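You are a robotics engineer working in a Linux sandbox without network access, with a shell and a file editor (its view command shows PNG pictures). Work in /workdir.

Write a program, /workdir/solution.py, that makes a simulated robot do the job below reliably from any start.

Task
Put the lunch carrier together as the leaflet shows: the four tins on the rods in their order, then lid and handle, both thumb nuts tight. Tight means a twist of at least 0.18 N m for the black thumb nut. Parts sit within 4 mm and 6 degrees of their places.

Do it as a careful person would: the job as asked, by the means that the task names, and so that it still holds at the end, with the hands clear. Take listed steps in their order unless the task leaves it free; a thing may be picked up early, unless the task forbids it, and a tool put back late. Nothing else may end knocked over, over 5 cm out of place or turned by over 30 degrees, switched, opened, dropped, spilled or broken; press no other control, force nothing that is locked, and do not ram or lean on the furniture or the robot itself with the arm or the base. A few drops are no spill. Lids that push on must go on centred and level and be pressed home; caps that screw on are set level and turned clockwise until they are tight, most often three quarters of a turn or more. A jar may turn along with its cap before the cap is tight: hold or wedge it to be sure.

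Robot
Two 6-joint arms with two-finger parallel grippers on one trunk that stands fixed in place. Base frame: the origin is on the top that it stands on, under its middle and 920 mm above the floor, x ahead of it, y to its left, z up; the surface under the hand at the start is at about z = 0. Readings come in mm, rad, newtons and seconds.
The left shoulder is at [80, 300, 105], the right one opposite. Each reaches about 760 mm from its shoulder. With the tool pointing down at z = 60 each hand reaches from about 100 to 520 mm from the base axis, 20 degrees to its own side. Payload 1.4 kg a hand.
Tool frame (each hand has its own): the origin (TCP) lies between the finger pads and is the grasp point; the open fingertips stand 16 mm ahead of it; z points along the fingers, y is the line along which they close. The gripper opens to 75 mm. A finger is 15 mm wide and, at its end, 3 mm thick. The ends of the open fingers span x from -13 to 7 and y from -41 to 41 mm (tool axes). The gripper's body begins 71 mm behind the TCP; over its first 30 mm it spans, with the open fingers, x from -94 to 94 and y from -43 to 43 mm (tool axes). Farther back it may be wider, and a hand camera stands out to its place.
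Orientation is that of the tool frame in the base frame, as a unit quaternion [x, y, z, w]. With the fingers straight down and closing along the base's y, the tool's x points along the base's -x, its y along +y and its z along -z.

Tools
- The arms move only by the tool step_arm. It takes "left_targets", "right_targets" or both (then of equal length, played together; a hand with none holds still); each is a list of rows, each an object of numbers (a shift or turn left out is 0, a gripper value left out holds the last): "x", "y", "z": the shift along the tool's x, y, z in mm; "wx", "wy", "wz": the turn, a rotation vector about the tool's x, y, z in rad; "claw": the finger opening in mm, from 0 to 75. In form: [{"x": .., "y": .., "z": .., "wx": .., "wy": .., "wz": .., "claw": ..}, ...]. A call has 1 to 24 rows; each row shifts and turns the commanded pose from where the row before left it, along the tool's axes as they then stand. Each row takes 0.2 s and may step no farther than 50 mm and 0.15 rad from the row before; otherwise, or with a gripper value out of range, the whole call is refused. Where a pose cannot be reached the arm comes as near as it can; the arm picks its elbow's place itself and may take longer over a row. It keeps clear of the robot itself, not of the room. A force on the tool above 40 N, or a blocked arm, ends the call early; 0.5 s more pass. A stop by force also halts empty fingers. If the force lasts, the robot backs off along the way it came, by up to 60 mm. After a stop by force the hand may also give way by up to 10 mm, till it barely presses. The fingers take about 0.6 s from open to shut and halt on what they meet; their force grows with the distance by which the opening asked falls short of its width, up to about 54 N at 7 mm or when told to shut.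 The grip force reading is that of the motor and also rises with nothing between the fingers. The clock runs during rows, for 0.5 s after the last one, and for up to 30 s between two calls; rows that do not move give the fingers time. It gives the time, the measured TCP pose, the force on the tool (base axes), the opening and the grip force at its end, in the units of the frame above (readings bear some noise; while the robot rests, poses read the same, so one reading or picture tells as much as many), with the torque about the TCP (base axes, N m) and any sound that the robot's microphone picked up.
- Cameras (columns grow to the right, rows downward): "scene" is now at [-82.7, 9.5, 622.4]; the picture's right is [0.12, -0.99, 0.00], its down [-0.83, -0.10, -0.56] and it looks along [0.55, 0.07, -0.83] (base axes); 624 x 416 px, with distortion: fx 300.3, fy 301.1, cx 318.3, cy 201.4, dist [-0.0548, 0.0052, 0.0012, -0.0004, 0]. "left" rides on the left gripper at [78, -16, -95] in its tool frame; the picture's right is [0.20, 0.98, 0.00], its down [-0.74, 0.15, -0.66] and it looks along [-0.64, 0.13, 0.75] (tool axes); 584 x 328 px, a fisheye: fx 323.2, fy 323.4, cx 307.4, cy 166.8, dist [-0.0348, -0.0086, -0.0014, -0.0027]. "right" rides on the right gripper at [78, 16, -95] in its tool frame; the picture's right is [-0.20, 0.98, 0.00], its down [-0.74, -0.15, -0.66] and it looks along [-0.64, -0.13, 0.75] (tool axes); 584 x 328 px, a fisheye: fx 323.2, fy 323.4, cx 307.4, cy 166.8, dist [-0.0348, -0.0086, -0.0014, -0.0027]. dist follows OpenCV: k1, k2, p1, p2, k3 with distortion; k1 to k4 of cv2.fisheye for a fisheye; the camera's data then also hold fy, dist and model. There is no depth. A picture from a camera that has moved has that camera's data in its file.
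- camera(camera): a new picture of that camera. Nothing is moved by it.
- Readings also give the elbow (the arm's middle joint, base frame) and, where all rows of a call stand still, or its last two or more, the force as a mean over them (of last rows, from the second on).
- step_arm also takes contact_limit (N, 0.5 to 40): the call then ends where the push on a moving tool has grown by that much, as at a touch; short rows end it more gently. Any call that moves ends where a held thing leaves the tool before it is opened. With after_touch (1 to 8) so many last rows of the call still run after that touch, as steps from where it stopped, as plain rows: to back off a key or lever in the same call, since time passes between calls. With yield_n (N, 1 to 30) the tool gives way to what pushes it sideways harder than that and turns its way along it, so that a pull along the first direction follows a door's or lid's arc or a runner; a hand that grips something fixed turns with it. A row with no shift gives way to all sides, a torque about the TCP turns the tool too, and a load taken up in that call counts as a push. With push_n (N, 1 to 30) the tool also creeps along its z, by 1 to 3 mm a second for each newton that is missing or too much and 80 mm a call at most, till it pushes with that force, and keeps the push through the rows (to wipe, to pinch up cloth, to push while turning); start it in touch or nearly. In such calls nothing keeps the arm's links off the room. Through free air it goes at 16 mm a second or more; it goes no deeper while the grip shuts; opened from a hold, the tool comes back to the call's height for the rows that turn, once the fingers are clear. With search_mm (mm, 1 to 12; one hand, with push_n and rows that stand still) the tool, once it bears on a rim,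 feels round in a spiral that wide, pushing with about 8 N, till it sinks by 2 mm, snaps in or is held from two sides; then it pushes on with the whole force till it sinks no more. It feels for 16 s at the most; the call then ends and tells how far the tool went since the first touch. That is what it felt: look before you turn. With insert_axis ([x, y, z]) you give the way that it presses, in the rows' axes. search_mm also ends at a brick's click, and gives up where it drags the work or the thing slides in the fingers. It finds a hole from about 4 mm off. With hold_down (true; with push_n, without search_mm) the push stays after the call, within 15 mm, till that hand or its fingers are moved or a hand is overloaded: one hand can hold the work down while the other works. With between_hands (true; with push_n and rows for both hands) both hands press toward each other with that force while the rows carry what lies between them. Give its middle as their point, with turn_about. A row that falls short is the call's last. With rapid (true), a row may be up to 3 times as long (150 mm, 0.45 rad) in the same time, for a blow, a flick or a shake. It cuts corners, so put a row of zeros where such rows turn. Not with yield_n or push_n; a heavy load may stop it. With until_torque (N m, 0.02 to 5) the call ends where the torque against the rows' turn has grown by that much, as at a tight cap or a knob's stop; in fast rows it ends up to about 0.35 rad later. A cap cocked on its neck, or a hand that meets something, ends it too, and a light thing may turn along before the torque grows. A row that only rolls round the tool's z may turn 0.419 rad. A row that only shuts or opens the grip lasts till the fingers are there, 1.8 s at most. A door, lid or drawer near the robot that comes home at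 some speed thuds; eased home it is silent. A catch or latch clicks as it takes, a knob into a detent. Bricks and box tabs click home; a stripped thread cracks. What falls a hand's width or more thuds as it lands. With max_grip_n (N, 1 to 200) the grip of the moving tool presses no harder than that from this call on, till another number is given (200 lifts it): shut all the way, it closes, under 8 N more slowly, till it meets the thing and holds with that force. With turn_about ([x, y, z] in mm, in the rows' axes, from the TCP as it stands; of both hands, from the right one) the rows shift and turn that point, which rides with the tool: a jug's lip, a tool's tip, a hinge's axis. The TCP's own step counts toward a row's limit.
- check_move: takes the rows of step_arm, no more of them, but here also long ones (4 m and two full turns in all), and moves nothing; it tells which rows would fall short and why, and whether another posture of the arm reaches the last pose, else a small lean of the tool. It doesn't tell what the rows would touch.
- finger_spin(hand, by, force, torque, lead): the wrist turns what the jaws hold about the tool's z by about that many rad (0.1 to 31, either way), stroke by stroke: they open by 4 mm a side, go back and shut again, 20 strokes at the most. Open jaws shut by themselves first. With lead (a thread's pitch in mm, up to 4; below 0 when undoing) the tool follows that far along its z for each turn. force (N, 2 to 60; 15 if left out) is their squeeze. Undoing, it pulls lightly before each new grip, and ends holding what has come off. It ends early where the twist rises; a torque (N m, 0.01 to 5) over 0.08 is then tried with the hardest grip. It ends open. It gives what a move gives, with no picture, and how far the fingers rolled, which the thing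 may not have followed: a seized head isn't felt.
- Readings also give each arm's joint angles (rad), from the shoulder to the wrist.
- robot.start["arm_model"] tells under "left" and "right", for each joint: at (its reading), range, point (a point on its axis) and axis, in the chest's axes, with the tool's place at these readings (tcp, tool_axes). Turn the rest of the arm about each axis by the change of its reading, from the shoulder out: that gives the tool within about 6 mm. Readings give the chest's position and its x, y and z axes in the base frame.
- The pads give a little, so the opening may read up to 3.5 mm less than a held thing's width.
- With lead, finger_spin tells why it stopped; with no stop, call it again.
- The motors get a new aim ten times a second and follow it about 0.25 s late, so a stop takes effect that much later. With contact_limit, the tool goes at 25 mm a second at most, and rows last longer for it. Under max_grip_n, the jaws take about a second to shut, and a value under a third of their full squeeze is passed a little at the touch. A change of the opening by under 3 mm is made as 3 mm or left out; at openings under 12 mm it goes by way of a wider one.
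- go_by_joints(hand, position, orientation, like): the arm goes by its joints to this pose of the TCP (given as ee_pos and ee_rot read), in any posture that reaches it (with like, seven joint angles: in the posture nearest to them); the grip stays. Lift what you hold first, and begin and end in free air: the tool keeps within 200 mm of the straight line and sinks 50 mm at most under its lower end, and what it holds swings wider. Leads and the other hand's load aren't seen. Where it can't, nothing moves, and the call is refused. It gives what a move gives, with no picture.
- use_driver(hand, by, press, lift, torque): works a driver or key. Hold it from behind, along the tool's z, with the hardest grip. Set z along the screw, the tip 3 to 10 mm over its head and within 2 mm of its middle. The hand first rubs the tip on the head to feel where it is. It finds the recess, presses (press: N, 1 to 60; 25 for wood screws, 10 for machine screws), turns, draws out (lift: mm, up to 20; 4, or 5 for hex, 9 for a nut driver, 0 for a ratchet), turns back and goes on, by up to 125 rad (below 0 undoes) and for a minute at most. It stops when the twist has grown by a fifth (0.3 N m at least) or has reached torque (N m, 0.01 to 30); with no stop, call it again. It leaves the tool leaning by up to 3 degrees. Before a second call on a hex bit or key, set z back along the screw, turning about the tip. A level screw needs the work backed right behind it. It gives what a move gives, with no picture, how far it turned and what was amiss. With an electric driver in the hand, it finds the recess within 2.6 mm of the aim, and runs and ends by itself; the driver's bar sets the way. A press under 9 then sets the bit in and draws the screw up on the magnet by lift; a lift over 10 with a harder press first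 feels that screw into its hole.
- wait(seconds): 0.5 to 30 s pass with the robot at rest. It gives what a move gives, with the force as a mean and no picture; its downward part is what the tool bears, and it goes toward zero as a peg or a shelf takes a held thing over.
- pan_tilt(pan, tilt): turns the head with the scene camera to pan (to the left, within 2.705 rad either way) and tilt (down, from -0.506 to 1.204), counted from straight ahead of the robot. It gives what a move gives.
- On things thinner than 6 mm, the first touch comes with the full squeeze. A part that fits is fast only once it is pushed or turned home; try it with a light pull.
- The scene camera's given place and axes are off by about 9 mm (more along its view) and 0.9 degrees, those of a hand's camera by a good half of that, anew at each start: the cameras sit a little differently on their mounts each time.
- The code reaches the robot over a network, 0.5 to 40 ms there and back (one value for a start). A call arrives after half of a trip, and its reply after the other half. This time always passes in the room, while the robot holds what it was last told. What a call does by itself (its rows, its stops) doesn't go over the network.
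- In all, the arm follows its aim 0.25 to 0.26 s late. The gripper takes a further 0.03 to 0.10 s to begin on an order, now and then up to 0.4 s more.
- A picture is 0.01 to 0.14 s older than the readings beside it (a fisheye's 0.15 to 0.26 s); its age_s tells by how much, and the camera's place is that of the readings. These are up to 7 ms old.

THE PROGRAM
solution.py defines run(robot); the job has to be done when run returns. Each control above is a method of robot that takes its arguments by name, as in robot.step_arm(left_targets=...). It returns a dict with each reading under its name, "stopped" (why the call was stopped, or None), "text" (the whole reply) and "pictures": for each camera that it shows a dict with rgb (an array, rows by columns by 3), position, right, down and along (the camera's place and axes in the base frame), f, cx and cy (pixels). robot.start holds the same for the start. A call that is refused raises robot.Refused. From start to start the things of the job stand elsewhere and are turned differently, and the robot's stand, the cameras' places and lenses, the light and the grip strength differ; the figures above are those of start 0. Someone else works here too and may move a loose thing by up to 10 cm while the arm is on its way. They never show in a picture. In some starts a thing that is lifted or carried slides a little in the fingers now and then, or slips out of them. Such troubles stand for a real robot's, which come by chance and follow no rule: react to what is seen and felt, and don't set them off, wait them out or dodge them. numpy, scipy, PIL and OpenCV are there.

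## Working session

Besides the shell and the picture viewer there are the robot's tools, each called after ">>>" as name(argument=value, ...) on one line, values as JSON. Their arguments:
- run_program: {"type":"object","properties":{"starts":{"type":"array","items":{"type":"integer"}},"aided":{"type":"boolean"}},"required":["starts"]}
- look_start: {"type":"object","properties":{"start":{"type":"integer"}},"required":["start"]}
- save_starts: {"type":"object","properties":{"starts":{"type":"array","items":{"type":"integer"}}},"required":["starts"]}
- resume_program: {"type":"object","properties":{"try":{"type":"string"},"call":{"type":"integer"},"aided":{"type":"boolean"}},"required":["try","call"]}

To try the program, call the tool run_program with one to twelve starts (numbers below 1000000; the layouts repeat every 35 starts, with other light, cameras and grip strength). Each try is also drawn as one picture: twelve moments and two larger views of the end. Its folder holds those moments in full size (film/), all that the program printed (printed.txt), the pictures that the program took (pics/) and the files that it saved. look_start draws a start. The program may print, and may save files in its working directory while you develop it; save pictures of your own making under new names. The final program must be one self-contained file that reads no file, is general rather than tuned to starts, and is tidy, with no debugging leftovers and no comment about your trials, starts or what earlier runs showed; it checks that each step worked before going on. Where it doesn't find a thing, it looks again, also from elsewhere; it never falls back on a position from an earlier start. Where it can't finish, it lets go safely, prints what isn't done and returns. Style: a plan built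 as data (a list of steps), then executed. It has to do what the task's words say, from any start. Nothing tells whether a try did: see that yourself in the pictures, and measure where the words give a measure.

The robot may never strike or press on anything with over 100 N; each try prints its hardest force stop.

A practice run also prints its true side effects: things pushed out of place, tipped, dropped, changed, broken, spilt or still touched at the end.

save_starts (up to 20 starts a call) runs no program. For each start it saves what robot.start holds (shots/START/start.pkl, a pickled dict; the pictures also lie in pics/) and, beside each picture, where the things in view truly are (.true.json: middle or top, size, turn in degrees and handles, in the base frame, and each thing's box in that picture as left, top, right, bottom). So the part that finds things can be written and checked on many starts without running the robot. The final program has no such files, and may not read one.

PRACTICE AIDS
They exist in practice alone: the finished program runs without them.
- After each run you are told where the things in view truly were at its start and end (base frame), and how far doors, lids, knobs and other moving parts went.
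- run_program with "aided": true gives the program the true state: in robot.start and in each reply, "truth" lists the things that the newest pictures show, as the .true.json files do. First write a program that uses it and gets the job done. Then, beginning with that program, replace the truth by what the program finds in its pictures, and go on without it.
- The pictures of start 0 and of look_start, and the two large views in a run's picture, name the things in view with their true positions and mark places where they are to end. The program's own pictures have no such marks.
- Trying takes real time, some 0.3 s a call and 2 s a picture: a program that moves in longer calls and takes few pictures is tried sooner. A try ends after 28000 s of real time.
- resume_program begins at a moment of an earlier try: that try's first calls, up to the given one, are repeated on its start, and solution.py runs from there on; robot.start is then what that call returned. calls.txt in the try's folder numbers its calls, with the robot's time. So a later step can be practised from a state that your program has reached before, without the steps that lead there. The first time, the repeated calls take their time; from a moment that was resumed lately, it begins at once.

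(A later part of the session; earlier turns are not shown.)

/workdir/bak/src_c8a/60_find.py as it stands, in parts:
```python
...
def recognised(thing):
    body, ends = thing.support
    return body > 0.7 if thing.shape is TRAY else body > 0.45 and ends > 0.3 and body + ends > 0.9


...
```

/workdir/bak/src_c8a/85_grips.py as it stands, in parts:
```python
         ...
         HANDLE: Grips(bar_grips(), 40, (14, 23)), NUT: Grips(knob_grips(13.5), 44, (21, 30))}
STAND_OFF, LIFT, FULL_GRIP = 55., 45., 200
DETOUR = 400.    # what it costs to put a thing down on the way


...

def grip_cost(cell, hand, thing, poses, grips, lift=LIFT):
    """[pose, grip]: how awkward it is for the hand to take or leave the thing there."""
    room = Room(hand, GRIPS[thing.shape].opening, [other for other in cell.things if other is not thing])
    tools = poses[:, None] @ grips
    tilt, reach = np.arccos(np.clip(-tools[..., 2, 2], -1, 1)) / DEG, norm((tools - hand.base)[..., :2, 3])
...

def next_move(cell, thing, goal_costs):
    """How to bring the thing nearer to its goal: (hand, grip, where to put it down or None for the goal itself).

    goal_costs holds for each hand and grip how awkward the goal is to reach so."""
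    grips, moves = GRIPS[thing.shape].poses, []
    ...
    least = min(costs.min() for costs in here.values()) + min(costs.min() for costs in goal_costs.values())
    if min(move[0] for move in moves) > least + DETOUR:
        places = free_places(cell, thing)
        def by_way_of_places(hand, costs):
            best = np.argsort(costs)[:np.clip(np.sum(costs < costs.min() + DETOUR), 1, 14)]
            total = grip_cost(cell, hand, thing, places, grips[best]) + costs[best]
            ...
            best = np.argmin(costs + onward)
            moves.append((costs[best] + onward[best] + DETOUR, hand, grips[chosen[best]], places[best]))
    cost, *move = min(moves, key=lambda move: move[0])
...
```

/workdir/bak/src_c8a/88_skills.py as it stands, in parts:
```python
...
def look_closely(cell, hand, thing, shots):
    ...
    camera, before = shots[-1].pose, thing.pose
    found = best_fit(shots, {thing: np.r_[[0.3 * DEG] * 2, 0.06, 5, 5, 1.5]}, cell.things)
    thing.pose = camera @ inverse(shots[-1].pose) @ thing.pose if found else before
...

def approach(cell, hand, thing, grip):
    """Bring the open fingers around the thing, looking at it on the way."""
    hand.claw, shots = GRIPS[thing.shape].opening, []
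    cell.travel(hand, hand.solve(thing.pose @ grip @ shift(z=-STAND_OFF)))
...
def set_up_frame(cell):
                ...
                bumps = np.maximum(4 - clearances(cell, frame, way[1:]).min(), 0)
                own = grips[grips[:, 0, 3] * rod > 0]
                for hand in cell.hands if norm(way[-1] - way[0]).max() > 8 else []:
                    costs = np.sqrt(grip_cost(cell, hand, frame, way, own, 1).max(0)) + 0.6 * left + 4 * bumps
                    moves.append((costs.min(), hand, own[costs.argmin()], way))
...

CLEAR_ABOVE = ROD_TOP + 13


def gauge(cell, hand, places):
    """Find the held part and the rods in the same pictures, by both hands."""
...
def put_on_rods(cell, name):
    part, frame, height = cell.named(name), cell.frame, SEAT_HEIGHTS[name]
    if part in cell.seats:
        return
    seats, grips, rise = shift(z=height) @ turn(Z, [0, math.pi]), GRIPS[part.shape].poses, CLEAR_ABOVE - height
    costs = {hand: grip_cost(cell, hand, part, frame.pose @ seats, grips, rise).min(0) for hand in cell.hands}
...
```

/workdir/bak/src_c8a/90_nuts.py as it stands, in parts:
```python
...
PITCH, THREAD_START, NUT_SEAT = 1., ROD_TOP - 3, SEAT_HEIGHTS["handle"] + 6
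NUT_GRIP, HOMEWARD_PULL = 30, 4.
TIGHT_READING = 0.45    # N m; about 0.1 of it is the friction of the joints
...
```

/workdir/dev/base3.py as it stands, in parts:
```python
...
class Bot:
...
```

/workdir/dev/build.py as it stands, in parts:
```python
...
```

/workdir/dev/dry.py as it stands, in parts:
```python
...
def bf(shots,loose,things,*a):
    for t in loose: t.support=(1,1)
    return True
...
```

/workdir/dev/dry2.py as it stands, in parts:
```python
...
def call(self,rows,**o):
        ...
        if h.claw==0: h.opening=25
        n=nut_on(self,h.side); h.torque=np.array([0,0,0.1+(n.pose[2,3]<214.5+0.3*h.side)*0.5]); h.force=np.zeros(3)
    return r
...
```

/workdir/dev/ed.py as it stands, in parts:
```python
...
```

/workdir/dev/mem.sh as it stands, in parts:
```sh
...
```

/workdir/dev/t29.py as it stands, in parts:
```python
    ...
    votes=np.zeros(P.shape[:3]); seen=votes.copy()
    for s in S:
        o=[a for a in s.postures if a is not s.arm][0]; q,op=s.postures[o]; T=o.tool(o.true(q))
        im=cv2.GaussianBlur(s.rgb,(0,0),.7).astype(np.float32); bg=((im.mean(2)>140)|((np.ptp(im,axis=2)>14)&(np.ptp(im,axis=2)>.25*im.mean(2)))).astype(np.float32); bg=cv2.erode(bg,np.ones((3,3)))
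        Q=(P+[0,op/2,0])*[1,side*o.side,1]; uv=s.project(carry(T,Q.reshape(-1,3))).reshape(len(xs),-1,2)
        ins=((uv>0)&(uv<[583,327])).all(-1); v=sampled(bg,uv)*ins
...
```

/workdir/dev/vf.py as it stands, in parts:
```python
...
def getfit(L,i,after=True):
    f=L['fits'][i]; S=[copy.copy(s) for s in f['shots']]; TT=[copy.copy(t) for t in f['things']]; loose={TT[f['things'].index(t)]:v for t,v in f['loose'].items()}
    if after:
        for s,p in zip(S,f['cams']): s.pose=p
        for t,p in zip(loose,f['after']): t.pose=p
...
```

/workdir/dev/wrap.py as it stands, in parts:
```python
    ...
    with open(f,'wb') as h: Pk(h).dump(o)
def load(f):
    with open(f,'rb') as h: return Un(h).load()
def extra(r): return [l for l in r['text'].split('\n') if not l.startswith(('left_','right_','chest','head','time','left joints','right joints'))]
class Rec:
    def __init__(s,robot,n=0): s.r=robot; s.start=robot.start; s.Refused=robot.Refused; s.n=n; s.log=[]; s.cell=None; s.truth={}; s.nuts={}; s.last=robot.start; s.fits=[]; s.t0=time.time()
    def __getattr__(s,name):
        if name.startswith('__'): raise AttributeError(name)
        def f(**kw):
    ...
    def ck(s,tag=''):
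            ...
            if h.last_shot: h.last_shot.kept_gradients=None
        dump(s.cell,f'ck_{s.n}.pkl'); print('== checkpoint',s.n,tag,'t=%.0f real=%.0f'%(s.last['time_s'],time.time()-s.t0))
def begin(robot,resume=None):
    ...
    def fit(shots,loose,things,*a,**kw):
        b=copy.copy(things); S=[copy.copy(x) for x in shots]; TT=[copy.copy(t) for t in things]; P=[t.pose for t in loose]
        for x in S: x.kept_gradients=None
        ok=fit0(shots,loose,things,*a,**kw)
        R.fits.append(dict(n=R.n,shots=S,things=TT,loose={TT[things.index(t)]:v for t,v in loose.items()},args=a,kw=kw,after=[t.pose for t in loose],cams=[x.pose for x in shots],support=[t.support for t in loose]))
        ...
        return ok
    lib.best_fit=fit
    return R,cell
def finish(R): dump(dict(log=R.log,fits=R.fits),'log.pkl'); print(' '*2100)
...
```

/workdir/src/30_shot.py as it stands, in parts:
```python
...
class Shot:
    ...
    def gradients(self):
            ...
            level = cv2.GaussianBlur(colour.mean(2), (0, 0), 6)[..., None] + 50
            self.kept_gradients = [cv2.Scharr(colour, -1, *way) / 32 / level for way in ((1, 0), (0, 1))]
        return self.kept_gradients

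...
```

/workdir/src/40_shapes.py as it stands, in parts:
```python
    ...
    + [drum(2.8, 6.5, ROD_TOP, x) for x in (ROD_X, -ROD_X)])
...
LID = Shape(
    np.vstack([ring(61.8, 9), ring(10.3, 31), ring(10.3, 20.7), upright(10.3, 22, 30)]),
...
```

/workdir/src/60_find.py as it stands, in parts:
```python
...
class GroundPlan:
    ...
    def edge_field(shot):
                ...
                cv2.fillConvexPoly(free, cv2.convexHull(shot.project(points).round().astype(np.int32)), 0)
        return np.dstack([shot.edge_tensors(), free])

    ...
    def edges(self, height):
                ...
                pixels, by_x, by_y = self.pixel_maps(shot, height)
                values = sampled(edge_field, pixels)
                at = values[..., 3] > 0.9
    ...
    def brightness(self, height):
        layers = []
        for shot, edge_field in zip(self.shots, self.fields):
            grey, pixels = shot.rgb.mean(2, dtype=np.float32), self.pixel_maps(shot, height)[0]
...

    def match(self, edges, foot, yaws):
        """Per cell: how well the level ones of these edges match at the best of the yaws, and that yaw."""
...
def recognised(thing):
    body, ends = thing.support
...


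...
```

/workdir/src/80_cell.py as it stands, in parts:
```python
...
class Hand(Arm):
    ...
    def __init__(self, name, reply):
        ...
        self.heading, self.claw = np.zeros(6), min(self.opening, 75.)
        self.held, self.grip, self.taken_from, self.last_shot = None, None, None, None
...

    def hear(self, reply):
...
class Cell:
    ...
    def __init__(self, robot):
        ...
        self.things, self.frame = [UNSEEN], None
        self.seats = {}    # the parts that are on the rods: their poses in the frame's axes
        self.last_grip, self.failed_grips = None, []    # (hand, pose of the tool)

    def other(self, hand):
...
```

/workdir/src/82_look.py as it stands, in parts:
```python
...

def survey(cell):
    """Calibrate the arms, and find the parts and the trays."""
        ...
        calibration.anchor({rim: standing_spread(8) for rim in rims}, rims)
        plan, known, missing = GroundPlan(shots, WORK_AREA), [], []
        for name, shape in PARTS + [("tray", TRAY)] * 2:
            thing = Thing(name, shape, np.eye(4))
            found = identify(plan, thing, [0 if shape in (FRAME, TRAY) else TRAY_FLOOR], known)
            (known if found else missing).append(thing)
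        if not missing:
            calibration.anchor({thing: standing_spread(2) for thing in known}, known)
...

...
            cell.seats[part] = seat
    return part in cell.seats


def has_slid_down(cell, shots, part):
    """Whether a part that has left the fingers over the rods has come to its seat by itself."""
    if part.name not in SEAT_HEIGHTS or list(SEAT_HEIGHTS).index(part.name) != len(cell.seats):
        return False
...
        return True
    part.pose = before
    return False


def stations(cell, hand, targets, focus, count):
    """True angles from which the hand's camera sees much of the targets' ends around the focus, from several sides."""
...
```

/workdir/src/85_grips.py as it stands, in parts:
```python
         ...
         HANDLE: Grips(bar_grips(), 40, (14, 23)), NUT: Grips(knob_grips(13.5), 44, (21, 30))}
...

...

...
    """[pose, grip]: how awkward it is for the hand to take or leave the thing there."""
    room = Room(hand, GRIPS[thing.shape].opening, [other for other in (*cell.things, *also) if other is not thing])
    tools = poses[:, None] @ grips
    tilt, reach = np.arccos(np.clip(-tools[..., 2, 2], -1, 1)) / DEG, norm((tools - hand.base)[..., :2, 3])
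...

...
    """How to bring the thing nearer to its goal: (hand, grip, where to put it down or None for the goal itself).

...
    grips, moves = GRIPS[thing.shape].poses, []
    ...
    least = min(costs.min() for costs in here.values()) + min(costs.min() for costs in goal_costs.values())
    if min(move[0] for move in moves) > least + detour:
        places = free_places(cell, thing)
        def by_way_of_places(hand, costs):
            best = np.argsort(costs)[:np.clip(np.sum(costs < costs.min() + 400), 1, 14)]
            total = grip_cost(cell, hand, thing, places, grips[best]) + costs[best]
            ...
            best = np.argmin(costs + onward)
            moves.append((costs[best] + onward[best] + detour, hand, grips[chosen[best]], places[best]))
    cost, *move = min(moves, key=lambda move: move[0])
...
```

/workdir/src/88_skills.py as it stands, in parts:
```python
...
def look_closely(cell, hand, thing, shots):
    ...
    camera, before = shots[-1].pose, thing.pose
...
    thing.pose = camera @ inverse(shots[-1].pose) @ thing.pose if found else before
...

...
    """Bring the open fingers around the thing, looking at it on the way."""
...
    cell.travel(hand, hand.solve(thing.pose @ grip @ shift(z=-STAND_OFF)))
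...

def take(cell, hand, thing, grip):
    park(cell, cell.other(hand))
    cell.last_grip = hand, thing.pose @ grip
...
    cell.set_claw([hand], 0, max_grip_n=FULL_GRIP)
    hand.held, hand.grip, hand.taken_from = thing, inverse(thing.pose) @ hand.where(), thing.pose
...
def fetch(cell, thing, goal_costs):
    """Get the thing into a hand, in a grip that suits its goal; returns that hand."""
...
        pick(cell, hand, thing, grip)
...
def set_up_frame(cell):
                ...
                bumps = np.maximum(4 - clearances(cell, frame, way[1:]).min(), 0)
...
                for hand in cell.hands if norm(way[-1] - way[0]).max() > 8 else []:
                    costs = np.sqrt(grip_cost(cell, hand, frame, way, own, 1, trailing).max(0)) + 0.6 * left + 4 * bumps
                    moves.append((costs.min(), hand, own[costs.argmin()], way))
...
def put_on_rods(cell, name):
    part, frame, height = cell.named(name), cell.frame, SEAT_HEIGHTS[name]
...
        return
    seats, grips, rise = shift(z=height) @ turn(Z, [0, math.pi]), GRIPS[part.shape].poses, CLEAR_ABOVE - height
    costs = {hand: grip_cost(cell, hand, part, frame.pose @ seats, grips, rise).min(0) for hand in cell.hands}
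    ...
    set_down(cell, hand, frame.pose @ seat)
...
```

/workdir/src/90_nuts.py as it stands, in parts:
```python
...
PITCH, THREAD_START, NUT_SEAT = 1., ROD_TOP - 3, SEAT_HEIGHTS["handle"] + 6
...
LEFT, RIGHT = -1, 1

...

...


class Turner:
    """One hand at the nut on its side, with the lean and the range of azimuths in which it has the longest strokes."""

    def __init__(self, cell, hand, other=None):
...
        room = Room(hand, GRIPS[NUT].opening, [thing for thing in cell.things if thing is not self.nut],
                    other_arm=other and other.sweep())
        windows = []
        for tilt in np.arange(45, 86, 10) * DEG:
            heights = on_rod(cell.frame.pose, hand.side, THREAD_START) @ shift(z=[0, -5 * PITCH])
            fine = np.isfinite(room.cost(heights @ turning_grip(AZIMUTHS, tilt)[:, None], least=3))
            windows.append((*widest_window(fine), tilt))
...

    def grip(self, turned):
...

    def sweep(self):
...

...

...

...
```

```bash
cd /workdir; export OMP_NUM_THREADS=1; mkdir -p bak && cp -r src bak/src_c8a; PYTHONPATH=dev python3 - <<'EOF'
from ed import *
# recognising nuts
sub('src/60_find.py','''    return body > 0.7 if thing.shape is TRAY else body > 0.45 and ends > 0.3 and body + ends > 0.9
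''','''    if thing.shape in (TRAY, NUT):
        return body > (0.7 if thing.shape is TRAY else 0.6)
    return body > 0.45 and ends > 0.3 and body + ends > 0.9
''')
# the other rod while dragging
sub('src/40_shapes.py','''LID = Shape(''','''ROD = Shape(NO_EDGES, NO_EDGES, [drum(12, 0, ROD_TOP + 6)])    # with some allowance for where it may trail
LID = Shape(''')
sub('src/85_grips.py','''def grip_cost(cell, hand, thing, poses, grips, lift=LIFT):''','''def grip_cost(cell, hand, thing, poses, grips, lift=LIFT, also=()):''')
sub('src/85_grips.py','''[other for other in cell.things if other is not thing])
    tools''','''[other for other in (*cell.things, *also) if other is not thing])
    tools''')
sub('src/88_skills.py','''                own = grips[grips[:, 0, 3] * rod > 0]
''','''                own, trailing = grips[grips[:, 0, 3] * rod > 0], [Thing("rod", ROD, pose @ shift(-rod)) for pose in way[::2]]
''')
sub('src/88_skills.py','grip_cost(cell, hand, frame, way, own, 1).max(0))','grip_cost(cell, hand, frame, way, own, 1, trailing).max(0))')
# detours get dearer
sub('src/85_grips.py','def next_move(cell, thing, goal_costs):','def next_move(cell, thing, goal_costs, detour):')
sub('src/85_grips.py','''    goal_costs holds for each hand and grip how awkward the goal is to reach so."""''','''    goal_costs holds for each hand and grip how awkward the goal is to reach so; detour is what putting it down costs."""''')
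sub('src/85_grips.py','> least + DETOUR:','> least + detour:')
sub('src/85_grips.py','costs.min() + DETOUR), 1, 14)','costs.min() + 400), 1, 14)')
sub('src/85_grips.py','onward[best] + DETOUR,','onward[best] + detour,')
sub('src/85_grips.py','''DETOUR = 400.    # what it costs to put a thing down on the way
''','')
sub('src/88_skills.py','''    for _ in range(4):
        hand, grip, place = next_move(cell, thing, goal_costs)''','''    for detour in (400, 1000, 3000, 9000):
        hand, grip, place = next_move(cell, thing, goal_costs, detour)''')
# looks at the whole carrier, opening chosen by the caller
sub('src/88_skills.py','''    found = best_fit(shots, {thing: np.r_[[0.3 * DEG] * 2, 0.06, 5, 5, 1.5]}, cell.things)''','''    found = best_fit(shots, {thing: np.r_[[0.3 * DEG] * 2, 0.06, 5, 5, 1.5]}, cell.things if thing in cell.things else [thing])''')
sub('src/88_skills.py','''def approach(cell, hand, thing, grip):''','''def approach(cell, hand, thing, grip, opening):''')
sub('src/88_skills.py','hand.claw, shots = GRIPS[thing.shape].opening, []','hand.claw, shots = opening, []')
sub('src/88_skills.py','    approach(cell, hand, thing, grip)\n','    approach(cell, hand, thing, grip, GRIPS[thing.shape].opening)\n')
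# lifting off the stack, seat check
sub('src/88_skills.py','''    take(cell, hand, thing, grip)
    cell.slide(hand, shift(z=LIFT) @ hand.meant(), 8)
''','''    take(cell, hand, thing, grip)
    on_frame = norm((thing.pose - cell.frame.pose)[:2, 3]) < 30
    cell.slide(hand, shift(z=CLEAR_ABOVE - thing.pose[2, 3] if on_frame else LIFT) @ hand.meant(), 8)
''')
sub('src/88_skills.py','''CLEAR_ABOVE = ROD_TOP + 13


''','')
sub('src/88_skills.py','''on the rods

def gauge''','''on the rods

def gauge''')
sub('src/85_grips.py','STAND_OFF, LIFT, FULL_GRIP = 55., 45., 200','STAND_OFF, LIFT, CLEAR_ABOVE, FULL_GRIP = 55., 45., ROD_TOP + 13, 200')
sub('src/88_skills.py','''    if part in cell.seats:
        return
    seats,''','''    if is_seated(cell, part):
        return
    seats,''')
sub('src/88_skills.py','''    cell.seats[part] = seat
''','''    if not is_seated(cell, part):
        raise Trouble("the %s doesn't sit in its place" % name)
''')
cut('src/82_look.py','def has_slid_down','def stations','''def is_seated(cell, part):
    """Whether the part is in its place on the rods; if so it counts as one with the frame from now on."""
    for seat in shift(z=SEAT_HEIGHTS[part.name]) @ turn(Z, [0, math.pi]):
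        if norm(carry(part.pose - cell.frame.pose @ seat, part.shape.holes)).max() < 7:
            cell.seats[part] = seat
    return part in cell.seats


def has_slid_down(cell, shots, part):
    """Whether a part that has left the fingers over the rods has come to its seat by itself."""
    if part.name not in SEAT_HEIGHTS or list(SEAT_HEIGHTS).index(part.name) != len(cell.seats):
        return False
    before, part.pose = part.pose, cell.frame.pose @ shift(z=SEAT_HEIGHTS[part.name])
    if stands_there(shots, part, cell.things) and is_seated(cell, part):
        return True
    part.pose = before
    return False


''')
# tightening
sub('src/80_cell.py','''None, None, None, None
''','''None, None, None, None
        self.twists = []    # what it has read while turning its nut
''')
cut('src/90_nuts.py','NUT_GRIP, HOMEWARD','LEFT, RIGHT','''TIGHT, STILL_TIGHT, TOO_HARD = 0.3, 0.22, 0.5    # N m over what a hand reads while its nut runs free
''')
cut('src/90_nuts.py','class Turner:',None,'''def whole_carrier(cell):
    """The frame and all that is on it as one thing, which is easier to see than a nut alone."""
    places = {part: seat[:3, 3] for part, seat in {cell.frame: shift(), **cell.seats}.items()}
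    edges = np.vstack([part.shape.edges + np.r_[place, 0, 0, 0, 0] for part, place in places.items()])
    solids = [Solid(solid.points + place) for part, place in places.items() for solid in part.shape.solids]
    return Thing("carrier", Shape(edges, NO_EDGES, solids), cell.frame.pose)


class Turner:
    """One hand at the nut on its side, with the lean and the range of azimuths in which it has the longest strokes."""

    def __init__(self, cell, hand, other=None):
        self.cell, self.hand, self.nut = cell, hand, nut_on(cell, hand.side)
        self.place = self.home = shift(*self.nut.pose[:3, 3])    # the nut as this hand has it, now and at first
        self.beyond = 0.                                         # how far beyond its proper place in the fingers it lies
        room = Room(hand, GRIPS[NUT].opening, [thing for thing in cell.things if thing is not self.nut],
                    other_arm=other and other.sweep())
        windows = []
        for tilt in np.arange(45, 86, 10) * DEG:
            heights = on_rod(cell.frame.pose, hand.side, THREAD_START) @ shift(z=[0, -5 * PITCH])
            fine = np.isfinite(room.cost(heights @ turning_grip(AZIMUTHS, tilt)[:, None], least=3))
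            windows.append((*widest_window(fine), tilt))
        self.first, self.width, self.tilt = max(windows, key=lambda window: min(window[1], 110 * DEG) + 0.3 * window[2])

    def grip(self, turned):
        """The tool in the nut's axes, so far clockwise from the beginning of a stroke."""
        return turn(Z, self.first - turned) @ shift(-self.beyond) @ turning_grip(0, self.tilt)

    def sweep(self):
        tools = self.home @ self.grip(np.linspace(0, self.width, 4))
        middles, radii = balls_of(self.hand, self.hand.solve(tools), GRIPS[NUT].opening)
        return middles.reshape(-1, 3), np.tile(radii, 4)

    def narrow(self, width):
        self.first, self.width = self.first - (self.width - width) / 2, width

    def turned(self, tool):
        return wrapped(self.first - math.atan2(tool[1, 2], tool[0, 2]))

    def turns_left(self):
        return (self.cell.seats[self.nut][2, 3] - NUT_SEAT) / PITCH

    def way(self, end, pull):
        """True angles for going on to this turn; the nut is drawn towards its home by up to so many mm."""
        homeward = (self.home - self.place)[:2, 3]
        middle = shift(*homeward * min(1.5, pull / (norm(homeward) + 1e-6))) @ self.place
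        return self.hand.solve(middle @ self.grip(np.linspace(self.turned(self.hand.meant()), end, 12)))

    def approach(self):
        carrier = whole_carrier(self.cell)
        grip = inverse(carrier.pose) @ self.place @ self.grip(self.width / 2)
        approach(self.cell, self.hand, carrier, grip, GRIPS[NUT].opening)
        self.place = self.home = shift(*(carrier.pose @ self.cell.seats[self.nut])[:3, 3])

    def look(self):
        """See where the nut lies between the open fingers."""
        carrier = whole_carrier(self.cell)
        if look_closely(self.cell, self.hand, carrier, []):
            seen = shift(*(carrier.pose @ self.cell.seats[self.nut])[:2, 3], self.place[2, 3])
            self.place = seen if norm(seen - self.place).max() < 8 else self.place
        proper = self.hand.where() @ inverse(turning_grip(0, self.tilt))
        self.beyond = dot((self.place - proper)[:2, 3], unit(proper[:2, 0]))

    def follow(self, turned):
        """The shut fingers have turned the nut by so much: it is where they are, and lower on its rod."""
        tool, lower = self.hand.where(), shift(z=-PITCH * turned / (2 * math.pi))
        self.place = lower @ shift(*(tool @ inverse(self.grip(self.turned(tool))))[:2, 3], self.place[2, 3])
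        self.cell.seats[self.nut] = lower @ self.cell.seats[self.nut]

    def twist(self):
        """How hard the nut resists: the torque about its axis, less what was read while it surely ran free."""
        lever = -(inverse(self.grip(0))[:3, 3] * [0, 0, 1]) @ self.hand.where()[:3, :3].T
        lever = self.grip(self.turned(self.hand.where()))[:3, 3] / 1000
        self.hand.twists.append((self.hand.torque + np.cross(lever, self.hand.force))[2])
        return self.hand.twists[-1] - np.clip(np.median(self.hand.twists[:10]), 0.08, 0.25)


def go_to_nuts(cell):
    """Bring the open fingers of each hand around its nut, ready for strokes of the same length."""
    cramped, roomy = sorted((Turner(cell, hand) for hand in cell.hands), key=lambda turner: turner.width)
    cramped.narrow(min(cramped.width - 5 * DEG, 100 * DEG))
    turners = [cramped, Turner(cell, roomy.hand, cramped)]
    width = min(turner.width for turner in turners)
    if width < 15 * DEG:
        raise Trouble("no room to turn the nuts")
    for hand in cell.hands:
        park(cell, hand)
    for turner in turners:
        turner.narrow(width)
        turner.approach()
    follow_nuts(cell, turners)
    return turners


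def swing(cell, turners, end, pace, pull=0.):
    stopped = cell.drive({turner.hand: turner.way(end, pull) for turner in turners}, pace, still=2)
    if stopped:
        raise Trouble("turning the nuts: " + stopped)


def follow_nuts(cell, turners):
    """The carrier stands where its nuts are."""
    left, right = (turner.place[:2, 3] for turner in sorted(turners, key=lambda turner: turner.hand.side))
    yaw = yaw_of(cell.frame.pose)
    cell.frame.pose = standing(*(left + right) / 2, cell.frame.pose[2, 3],
                               yaw + wrapped(math.atan2(*(left - right)[::-1]) - yaw, math.pi))
    cell.follow_frame()


def regrip(cell, turners):
    """With open fingers back to the beginning of a stroke, and shut them on the nuts."""
    if max(norm((turner.place - turner.home)[:2, 3]) for turner in turners) > 13:
        clear_hands(cell)
        turners[:] = go_to_nuts(cell)
    for turner in turners:
        turner.beyond = 0.
    swing(cell, turners, 0, 26)
    for turner in turners:
        turner.hand.learn(0.3)
        turner.look()
    cell.set_claw(cell.hands, 0, max_grip_n=FULL_GRIP)
    low, high = GRIPS[NUT].width
    if not all(low < hand.opening < high for hand in cell.hands):
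        raise Trouble("a hand has missed its nut")
    for turner in turners:
        turner.follow(0)


def stroke(cell, turners, hands, limit, longest=math.pi):
    """Grip both nuts, and turn those in these hands till they resist; returns the hands whose nuts have not."""
    regrip(cell, turners)
    going = {turner: [] for turner in turners if turner.hand in hands}
    starts = [turner.turned(turner.hand.where()) for turner in turners]
    width = min(turners[0].width, longest)
    careful = any(turner.turns_left() < 0.8 or max(turner.hand.twists[-2:], default=0) > 0.3 for turner in going)
    count = max(4, round(width / (10 * DEG))) if careful else math.ceil(width / (55 * DEG))
    for end in np.linspace(0, width, 1 + count)[1:]:
        swing(cell, list(going), end, 10 if careful else 20, 9)
        for turner, twists in list(going.items()):
            twists.append(turner.twist())
            if twists[-1] > TOO_HARD or np.median(([0, 0] + twists)[-3:]) > limit:
                del going[turner]
                ease(cell, turner.hand)
        if not going:
            break
    for turner, start in zip(turners, starts):
        turner.follow(turner.turned(turner.hand.where()) - start)
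    follow_nuts(cell, turners)
    cell.set_claw(cell.hands, GRIPS[NUT].opening)
    return [turner.hand for turner in going]


def tighten_nuts(cell):
    """Run both nuts down side by side till they are tight, and try them again with a fresh grip."""
    turners, loose = go_to_nuts(cell), cell.hands
    for _ in range(4):
        while loose and min(turner.turns_left() for turner in turners) > -3:
            loose = stroke(cell, turners, loose, TIGHT)
        loose = stroke(cell, turners, cell.hands, STILL_TIGHT, 40 * DEG)
        if not loose:
            return
    raise Trouble("the nuts don't get tight")
''')
sub('src/90_nuts.py','''        lever = -(inverse(self.grip(0))[:3, 3] * [0, 0, 1]) @ self.hand.where()[:3, :3].T
''','')
EOF
python3 dev/build.py; grep -n "CLEAR_ABOVE =" src/*; sed -n '/putting parts on the rods/,+4p' src/88_skills.py
cat > dev/t46.py <<'EOF'
# distribution of the seat check
from wrap import *
import glob
D={}
for run in sorted(glob.glob('runs/02[34]*')):
    txt=open(run+'/printed.txt',errors='ignore').read().split('\n'); import re
    fr=None; last={}
    for l in txt:
        m=re.match(r'\s+fit#\d+ \[\d+\] (.*?) \((\S+) (\S+) (\S+) yaw (\S+)',l)
        if m: last[m[1]]=standing(*map(float,m.groups()[1:4]),float(m[5])*DEG)
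        m=re.match(r'Done: put the (.*) on the rods',l)
        if m and 'frame' in last:
            sh=TIN if 'tin' in m[1] else LID if m[1]=='lid' else HANDLE
            D.setdefault(m[1],[]).append(min(norm(carry(last[m[1]]-last['frame']@s,sh.holes)).max() for s in shift(z=SEAT_HEIGHTS[m[1]])@turn(Z,[0,math.pi])))
for k,v in D.items(): print(k,np.sort(v).round(1))
EOF
python3 dev/t46.py
```

```text
# ---------------------------------------------------------------- putting parts on the rods

def gauge(cell, hand, places):
    """Find the held part and the rods in the same pictures, by both hands."""
    part, frame = hand.held, cell.frame
blue tin [1.  1.5 1.7 1.7 1.8 2.  2.  2.1 2.2 2.6 2.7 2.8 3.1 3.5 5. ]
white tin [1.2 1.5 1.6 1.6 1.9 2.2 2.5 2.7 2.8 3.  3.2 3.2 3.3 4.1 4.5]
red tin [1.  1.3 1.3 1.6 1.6 1.9 2.1 2.2 2.2 2.3 2.5 2.6 2.7 2.7 3. ]
green tin [ 1.1  1.3  1.4  1.5  1.9  2.1  2.2  2.3  2.4  2.6  2.7  3.4  3.4  3.9 13.8]
lid [1.4 1.4 1.4 1.5 1.8 1.9 1.9 1.9 1.9 2.5 2.5 2.7 2.9 3. ]
handle [1.6 1.8 2.3 2.7 3.  3.1 3.2 3.5 3.5 3.9 4.  4.1 4.3 5. ]
```

```bash
cd /workdir; export OMP_NUM_THREADS=1; PYTHONPATH=dev python3 - <<'EOF'
from ed import *
sub('dev/wrap.py',"        for x in S: x.kept_gradients=None\n","        for x in S: x.kept_gradients=x.rgb=None\n")
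sub('dev/wrap.py',"    lib.best_fit=fit\n","""    lib.best_fit=fit; sn=Cell.snap
    def snap(c,h): s=sn(c,h); s.number=R.n; return s
    Cell.snap=snap
""")
sub('dev/wrap.py',"def extra(r): return [l for l in r['text'].split('\\n') if not l.startswith((","def extra(r): return [l for l in r['text'].split('\\n') if not l.startswith(('hardest press',")
sub('dev/wrap.py',"def load(f):\n    with open(f,'rb') as h: return Un(h).load()","""def load(f):
    with open(f,'rb') as h: L=Un(h).load()
    if isinstance(L,dict) and 'log' in L:
        import glob
        F=sorted((p for p in glob.glob(os.path.dirname(f)+'/pics/*.png') if '/000_' not in p),key=lambda p:int(p.split('/')[-1].split('_')[0])); N=[e[0] for e in L['log'] if e[1]=='camera']
        L['pics']=dict(zip(N[::-1],F[::-1]))
    return L""")
sub('dev/wrap.py',"'t=%.0f real=%.0f'%(s.last['time_s'],time.time()-s.t0))","'t=%.0f real=%.0f cpu=%.0f mem=%d'%(s.last['time_s'],time.time()-s.t0,time.process_time(),__import__('resource').getrusage(0).ru_maxrss//1024))")
sub('dev/vf.py',"    if after:\n","    for s in S:\n        if s.rgb is None: s.rgb=np.ascontiguousarray(cv2.imread(L['pics'][s.number])[:,:,::-1])\n    if after:\n")
open('/workdir/dev/nutexp.py','w').write('''from wrap import *
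import re
def start_no(): 
    m=re.findall(r'start(\\d+)',os.getcwd()); return int(m[-1]) if m else 0
def hook(R):
    rg,st,gt,tw=lib.regrip,lib.stroke,lib.go_to_nuts,Turner.twist; rec={}
    def truth(): return ' '.join('(%.0f %.0f %.0f y%.0f t%.0f)'%(*t['centre'],t['yaw'],t['tilt']) for t in sorted(R.nuts.values(),key=lambda t:-t['centre'][1]))
    def twist(t):
        v=tw(t); rec.setdefault(t.hand.name[0],[]).append('%d:%d'%(round(t.turned(t.hand.where())/DEG),round(100*v))); return v
    def regrip(cell,T):
        rg(cell,T)
        print('  G [%d]'%R.n,' | '.join('%s left%.2f b%.1f off%s o%.1f'%(t.hand.name[0],t.turns_left(),t.beyond,(t.place-t.home)[:2,3].round(1),t.hand.opening) for t in T),'yaw %.1f'%(yaw_of(cell.frame.pose)/DEG%180),'TRUE',truth())
    def stroke(cell,T,hands,limit,*a):
        cell.T=T; rec.clear()
        if min(t.turns_left() for t in T)<0.3: R.ck('stroke')
        r=st(cell,T,hands,limit,*a); print('  S [%d] lim %.2f'%(R.n,limit),' | '.join(k+' '+' '.join(v) for k,v in sorted(rec.items())),'-> loose',[h.name[0] for h in r]); return r
    def go(cell):
        T=gt(cell); print('turners',[(t.hand.name,round(t.tilt/DEG),round(t.first/DEG),round(t.width/DEG)) for t in T]); return T
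    lib.regrip,lib.stroke,lib.go_to_nuts,Turner.twist=regrip,stroke,go,twist
def whole(R,cell,first=0):
    hook(R)
    for step in lib.PLAN[first:]:
        ok=carry_out(cell,*step); R.ck(step[0])
        if not ok: carry_out(cell,'let go',lib.clear_hands); print('NOT DONE'); return
    print('base',[np.median(h.twists[:10]).round(2) for h in cell.hands])
''')
sub('dev/dry2.py',"h.torque=np.array([0,0,0.1+(n.pose[2,3]<214.5+0.3*h.side)*0.5])","h.torque=np.array([0,0,0.1+max(0,214.2+0.3*h.side-self.seats[n][2,3])*0.5])")
sub('dev/dry.py',"for t in loose: t.support=(1,1)","for t in loose: t.support=(1,1); t.seen=1")
EOF
python3 dev/dry2.py 3 2>&1 | tail -32 | cut -c1-200
```

```text
  S [0] lim 0.30 l 8:0 15:0 23:0 30:0 | r 7:4 15:4 23:4 30:4 -> loose ['l', 'r']
  G [0] l left-0.17 b0.0 off[-0. -0.] o25.0 | r left-0.17 b0.0 off[-0. -0.] o25.0 yaw 29.0 TRUE 
  S [0] lim 0.30 l 8:0 15:0 23:0 30:0 | r 7:8 15:8 23:8 30:8 -> loose ['l', 'r']
  G [0] l left-0.25 b0.0 off[-0. -0.] o25.0 | r left-0.25 b0.0 off[-0. -0.] o25.0 yaw 29.0 TRUE 
  S [0] lim 0.30 l 8:0 15:0 23:0 30:0 | r 7:13 15:13 23:13 30:13 -> loose ['l', 'r']
  G [0] l left-0.33 b0.0 off[-0. -0.] o25.0 | r left-0.33 b0.0 off[-0. -0.] o25.0 yaw 29.0 TRUE 
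  S [0] lim 0.30 l 8:0 15:0 23:0 30:0 | r 7:17 15:17 23:17 30:17 -> loose ['l', 'r']
  G [0] l left-0.42 b0.0 off[-0. -0.] o25.0 | r left-0.42 b0.0 off[-0. -0.] o25.0 yaw 29.0 TRUE 
  S [0] lim 0.30 l 8:0 15:0 23:0 30:0 | r 7:21 15:21 23:21 30:21 -> loose ['l', 'r']
  G [0] l left-0.50 b0.0 off[-0. -0.] o25.0 | r left-0.50 b0.0 off[-0. -0.] o25.0 yaw 29.0 TRUE 
  S [0] lim 0.30 l 8:0 15:0 23:0 30:0 | r 7:25 15:25 23:25 30:25 -> loose ['l', 'r']
  G [0] l left-0.58 b0.0 off[-0. -0.] o25.0 | r left-0.58 b0.0 off[-0. -0.] o25.0 yaw 29.0 TRUE 
  S [0] lim 0.30 l 8:0 15:0 23:0 30:0 | r 7:29 15:29 23:29 30:29 -> loose ['l', 'r']
  G [0] l left-0.67 b0.0 off[-0. -0.] o25.0 | r left-0.67 b0.0 off[-0. -0.] o25.0 yaw 29.0 TRUE 
  S [0] lim 0.30 l 8:3 15:3 23:3 30:3 | r 7:33 15:33 -> loose ['l']
  G [0] l left-0.75 b0.0 off[-0. -0.] o25.0 | r left-0.71 b0.0 off[-0.  0.] o25.0 yaw 29.0 TRUE 
  S [0] lim 0.30 l 8:7 15:7 23:7 30:7 -> loose ['l']
  G [0] l left-0.83 b0.0 off[-0. -0.] o25.0 | r left-0.71 b0.0 off[-0.  0.] o25.0 yaw 29.0 TRUE 
  S [0] lim 0.30 l 8:12 15:12 23:12 30:12 -> loose ['l']
  G [0] l left-0.92 b0.0 off[-0. -0.] o25.0 | r left-0.71 b0.0 off[-0.  0.] o25.0 yaw 29.0 TRUE 
  S [0] lim 0.30 l 8:16 15:16 23:16 30:16 -> loose ['l']
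  G [0] l left-1.00 b0.0 off[-0. -0.] o25.0 | r left-0.71 b0.0 off[-0.  0.] o25.0 yaw 29.0 TRUE 
  S [0] lim 0.30 l 8:20 15:20 23:20 30:20 -> loose ['l']
  G [0] l left-1.08 b0.0 off[-0. -0.] o25.0 | r left-0.71 b0.0 off[-0.  0.] o25.0 yaw 29.0 TRUE 
  S [0] lim 0.30 l 8:24 15:24 23:24 30:24 -> loose ['l']
  G [0] l left-1.17 b0.0 off[-0. -0.] o25.0 | r left-0.71 b0.0 off[-0.  0.] o25.0 yaw 29.0 TRUE 
  S [0] lim 0.30 l 8:28 15:28 23:28 30:28 -> loose ['l']
  G [0] l left-1.25 b0.0 off[-0. -0.] o25.0 | r left-0.71 b0.0 off[-0.  0.] o25.0 yaw 29.0 TRUE 
  S [0] lim 0.30 l 8:32 15:32 -> loose []
  G [0] l left-1.29 b0.0 off[-0. -0.] o25.0 | r left-0.71 b0.0 off[-0.  0.] o25.0 yaw 29.0 TRUE 
  S [0] lim 0.22 l 8:35 15:35 | r 7:35 15:35 -> loose []
[] 384 148
```

```bash
cd /workdir; export OMP_NUM_THREADS=1; (ONLY=1 timeout 570 python3 dev/dry.py $(seq 0 17) > /tmp/a 2>&1 & ONLY=1 timeout 570 python3 dev/dry.py $(seq 18 34) > /tmp/b 2>&1; wait); cat /tmp/a /tmp/b | sed 's/FAIL  *|/|/; s/ robot.*pics//' | cut -c1-150
```

```text
0 [367 165] R-5 fr:l fr:l [m11 10s approach] R60 y98 | 64s 17s cpu
1 [359 202] R45 R45 y95 | 0s 1s cpu
2 [397  87] R65 R65 y90 | 0s 0s cpu
3 [338  94] R5 fr:l R45 y63 | 27s 10s cpu
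4 [389 129] R-10 fr:l fr:l R65 y100 | 61s 13s cpu
5 [346  94] R-5 fr:l fr:r R65 y101 | 65s 8s cpu
6 [386  87] R-5 fr:l fr:l R65 y101 | 63s 13s cpu
7 [365 162] R0 fr:l fr:l R60 y99 | 58s 9s cpu
8 [344 227] R-5 fr:l fr:l R35 y85 | 61s 8s cpu
9 [369 136] R35 fr:l R55 y86 | 25s 10s cpu
10 [344 185] R30 fr:l fr:l [m11 8s approach] R50 y99 | 54s 25s cpu
11 [396  92] R65 R65 y88 | 0s 0s cpu
12 [339 105] R-5 fr:l fr:l R65 y96 | 62s 10s cpu
13 [389  94] R-5 fr:l fr:l R65 y100 | 63s 11s cpu
14 [354  83] R65 R65 y86 | 0s 0s cpu
15 [349 120] R-5 fr:l fr:r R65 y103 | 67s 7s cpu
16 [403  74] R65 R65 y97 | 0s 0s cpu
17 [386 138] R-5 fr:l fr:l R65 y101 | 64s 13s cpu
18 [295  42] R65 R65 y90 | 0s 0s cpu
19 [346 209] R-20 fr:l fr:r R40 y101 | 66s 11s cpu
20 [350 223] R-20 fr:l fr:r [m11 10s park] R35 y89 | 75s 16s cpu
21 [390 118] R-5 fr:l fr:l R65 y101 | 62s 11s cpu
22 [370 140] R-5 fr:l fr:r R60 y103 | 65s 5s cpu
23 [438  47] R60 R60 y101 | 0s 0s cpu
24 [432 107] R60 R60 y92 | 0s 0s cpu
25 [385 131] R-5 fr:l fr:l R65 y98 | 59s 11s cpu
26 [343  71] R65 R65 y104 | 0s 0s cpu
27 [349 111] R-5 fr:l fr:l [m11 8s approach] [m11 7s park] R65 y96 | 75s 21s cpu
28 [389 107] R-5 fr:l fr:l R65 y100 | 62s 9s cpu
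29 [352 190] R50 R50 y100 | 0s 0s cpu
30 [385  96] R65 R65 y90 | 0s 0s cpu
31 [406 149] R55 R55 y89 | 0s 0s cpu
32 [385  61] R-5 fr:l fr:l R65 y87 | 62s 10s cpu
33 [353  90] R-5 fr:l R45 y127 | 30s 4s cpu
34 [368 185] R35 fr:l R50 y98 | 27s 5s cpu
```

```bash
cd /workdir; export OMP_NUM_THREADS=1; python3 - <<'EOF'
import sys; sys.path.insert(0,'dev')
from sv import *
hands,shots,T=rebuild('024_start19',1,64); dump((hands,shots),'/tmp/sv19.pkl')
EOF
cat > dev/t47.py <<'EOF'
from sv import *
import cProfile,pstats
print(rss()); hands,shots=load('/tmp/sv19.pkl'); print(rss())
class C: pass
cell=C(); cell.hands=hands; lib.rise=lambda c:None; lib.survey_shots=lambda c,s:shots
for name in ('tin_rims','shared_landmarks','identify'):
    def w(f,name=name):
        def g(*a): r=f(*a); print(name,rss(),'%.0f'%time.process_time(),end='; '); return r
        return g
    setattr(lib,name,w(getattr(lib,name)))
cProfile.run('lib.survey(cell)','/tmp/prof'); print(rss(),[ps(t.pose) for t in cell.things]); pstats.Stats('/tmp/prof').sort_stats('tottime').print_stats(9)
EOF
python3 dev/t47.py | cut -c1-700
```

```text
80
96
shared_landmarks 161 5; tin_rims 402 9; identify 402 16; identify 402 18; identify 402 20; identify 402 23; identify 402 26; identify 402 29; identify 402 32; identify 471 35; identify 473 38; identify 473 40; identify 473 43; Traceback (most recent call last):
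  File "/workdir/dev/t47.py", line 11, in <module>
    cProfile.run('lib.survey(cell)','/tmp/prof'); print(rss(),[ps(t.pose) for t in cell.things]); pstats.Stats('/tmp/prof').sort_stats('tottime').print_stats(9)
    ~~~~~~~~~~~~^^^^^^^^^^^^^^^^^^^^^^^^^^^^^^^^
    return _pyprofile._Utils(Profile).run(statement, filename, sort)
           ~~~~~~~~~~~~~~~~~~~~~~~~~~~~~~^^^^^^^^^^^^^^^^^^^^^^^^^^^
    prof.run(statement)
    ~~~~~~~~^^^^^^^^^^^
    return self.runctx(cmd, dict, dict)
           ~~~~~~~~~~~^^^^^^^^^^^^^^^^^
    exec(cmd, globals, locals)
    ~~~~^^^^^^^^^^^^^^^^^^^^^^
  File "<string>", line 1, in <module>
  File "/workdir/dev/lib.py", line 1222, in survey
    cell.frame = cell.named("frame")
                 ^^^^^^^^^^
AttributeError: 'C' object has no attribute 'named'
```

```bash
cd /workdir; export OMP_NUM_THREADS=1; PYTHONPATH=dev python3 - <<'EOF'
from ed import *
sub('src/30_shot.py','''            self.kept_gradients = [cv2.Scharr(colour, -1, *way) / 32 / level for way in ((1, 0), (0, 1))]
        return self.kept_gradients''','''            self.kept_gradients = np.float16([cv2.Scharr(colour, -1, *way) / 32 / level for way in ((1, 0), (0, 1))])
        return np.float32(self.kept_gradients)''')
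sub('src/60_find.py','return np.dstack([shot.edge_tensors(), free])','return np.float16(np.dstack([shot.edge_tensors(), free]))')
sub('src/60_find.py','values = sampled(edge_field, pixels)','values = sampled(np.float32(edge_field), pixels)')
cut('src/60_find.py','        layers = []\n','    def match','''        total, seen = 0, 0.5
        for shot, edge_field in zip(self.shots, self.fields):
            grey, free = shot.rgb.mean(2, dtype=np.float32) + 10, np.float32(edge_field[..., 3])
            pixels = self.pixel_maps(shot, height)[0]
            total, seen = total + sampled(free * np.log(grey / np.median(grey)), pixels), seen + sampled(free, pixels)
        return total / seen

''')
sub('dev/t47.py','cell=C();','cell=C(); cell.named=lambda n:None;')
EOF
python3 dev/build.py; python3 dev/t47.py | cut -c1-700 | grep -v '^$'
```

```text
80
96
shared_landmarks 176 5; tin_rims 325 10; identify 325 18; identify 325 20; identify 325 22; identify 325 25; identify 325 28; identify 325 32; identify 325 35; identify 325 38; identify 325 41; identify 325 44; identify 325 46; 451 ['(420.6 614.8 4.2 yaw 77.25 tilt 0.00)', '(258.1 -138.1 4.7 yaw 87.04 tilt 0.00)', '(210.5 667.4 4.2 yaw 73.66 tilt 0.00)', '(283.8 514.7 4.4 yaw 75.69 tilt 0.00)', '(438.3 -138.9 3.9 yaw 92.82 tilt 0.00)', '(281.6 255.2 0.6 yaw 0.01 tilt 0.00)', '(423.1 26.6 4.1 yaw -0.22 tilt 0.00)', '(283.6 40.3 3.9 yaw -0.00 tilt 0.00)', '(233.5 -17.6 4.0 yaw 0.00 tilt 0.00)', '(358.2 -77.9 -1.1 yaw 89.84 tilt 0.00)', '(299.4 577.7 -0.9 yaw 75.86 tilt 0.00)']
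Wed Dec 30 00:43:59 2026    /tmp/prof
         22377363 function calls (22377272 primitive calls) in 61.309 seconds
   Ordered by: internal time
   List reduced from 439 to 9 due to restriction <9>
   ncalls  tottime  percall  cumtime  percall filename:lineno(function)
   592381    6.131    0.000    6.131    0.000 {method 'reduce' of 'numpy.ufunc' objects}
       80    5.657    0.071   30.029    0.375 /workdir/dev/lib.py:552(fit)
     2132    5.501    0.003    5.671    0.003 /workdir/dev/lib.py:253(gradients)
   238554    5.434    0.000    9.041    0.000 /workdir/dev/lib.py:380(hides)
     2344    5.366    0.002    8.880    0.004 /workdir/dev/lib.py:705(edges)
     3081    4.129    0.001    4.129    0.001 {built-in method scipy.fft._pocketfft.pypocketfft.c2c}
    13339    2.706    0.000    2.706    0.000 {remap}
       28    2.259    0.081    2.259    0.081 {method 'detectAndCompute' of 'cv2.Feature2D' objects}
     5569    1.880    0.000   23.712    0.004 /workdir/dev/lib.py:512(seen_edges)
```

```bash
cd /workdir; export OMP_NUM_THREADS=1; PYTHONPATH=dev python3 - <<'EOF'
from ed import *
sub('src/82_look.py','''        plan, known, missing = GroundPlan(shots, WORK_AREA), [], []
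        for name, shape in PARTS + [("tray", TRAY)] * 2:
            thing = Thing(name, shape, np.eye(4))
            found = identify(plan, thing, [0 if shape in (FRAME, TRAY) else TRAY_FLOOR], known)
            (known if found else missing).append(thing)
''','''        known, missing = find_parts(shots)
''')
sub('src/82_look.py','''def survey(cell):''','''def find_parts(shots):
    """The parts and trays that the pictures show, and those that they don't."""
    plan, known, missing = GroundPlan(shots, WORK_AREA), [], []
    for name, shape in PARTS + [("tray", TRAY)] * 2:
        thing = Thing(name, shape, np.eye(4))
        found = identify(plan, thing, [0 if shape in (FRAME, TRAY) else TRAY_FLOOR], known)
        (known if found else missing).append(thing)
    return known, missing


def survey(cell):''')
EOF
python3 dev/build.py; python3 dev/t47.py | cut -c1-300 | grep -v '^$' | head -3 & 
cat > dev/dry3.py <<'EOF'
# dry run with the plan's retries
from dry import *
def dry3(s):
    cell,N=world(s); Stat.rows=Stat.calls=Stat.pics=0; Stat.log=[]; t0=time.time(); D.Refused=KeyError
    for t in cell.things: t.name=NAMES.get(t.name,t.name)
    cell.frame=N['frame']
    for h in cell.hands: h.claw=h.opening=20; snap(cell,h)
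    lib.print=lambda *a: Stat.log.append('<'+' '.join(map(str,a))+'>') if a[0]!='Done:' else None
    def nuts(cell): T=go_to_nuts(cell); Stat.log+=['W%d'%(T[0].width/DEG+.5)]
    for step in PLAN[1:-2]+[('nuts',nuts),PLAN[-1]]:
        if not carry_out(cell,*step): Stat.log.append('FAIL'); break
    print(s,cell.frame.pose[:2,3].round().astype(int),' '.join(Stat.log),'| %ds robot %ds cpu'%(Stat.rows*.2+Stat.calls*.5,time.time()-t0),flush=True)
for s in sys.argv[1:]: dry3(int(s))
EOF
timeout 500 python3 dev/dry3.py 1; wait
```

```text
80
96
shared_landmarks 161 5; tin_rims 312 9; identify 312 17; identify 312 19; identify 312 21; identify 312 24; identify 312 27; identify 312 30; identify 312 33; identify 313 37; identify 313 40; identify 313 43; identify 313 46; 395 ['(420.6 614.8 4.2 yaw 77.25 tilt 0.00)', '(258.1 -138.1 4.7 yaw 87.0
1 [359 202] bl:l [m6 27s approach] <Could not put the blue tin on the rods: no clear way for the left arm> aside [m6 17s park] bl:l aside bl:l [m17 9s put_on_rods] wh:l re:l [m17 9s put_on_rods] gr:l li:r aside li:l ha:l aside [m11 24s put_aside] ha:l nu:l w45 nu:r w45 W55 | 924s robot 240s cpu
```

```bash
cd /workdir; cat > solution.py <<'EOF'
import sys; sys.path.insert(0,'/workdir/dev')
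from nutexp import *
def run(robot): main(robot,whole)
EOF
cp dev/lib.py bak/lib_025.py; (timeout 9000 bash dev/mem.sh > /tmp/mem.log 2>&1 &)
```

```text
(no output)
```

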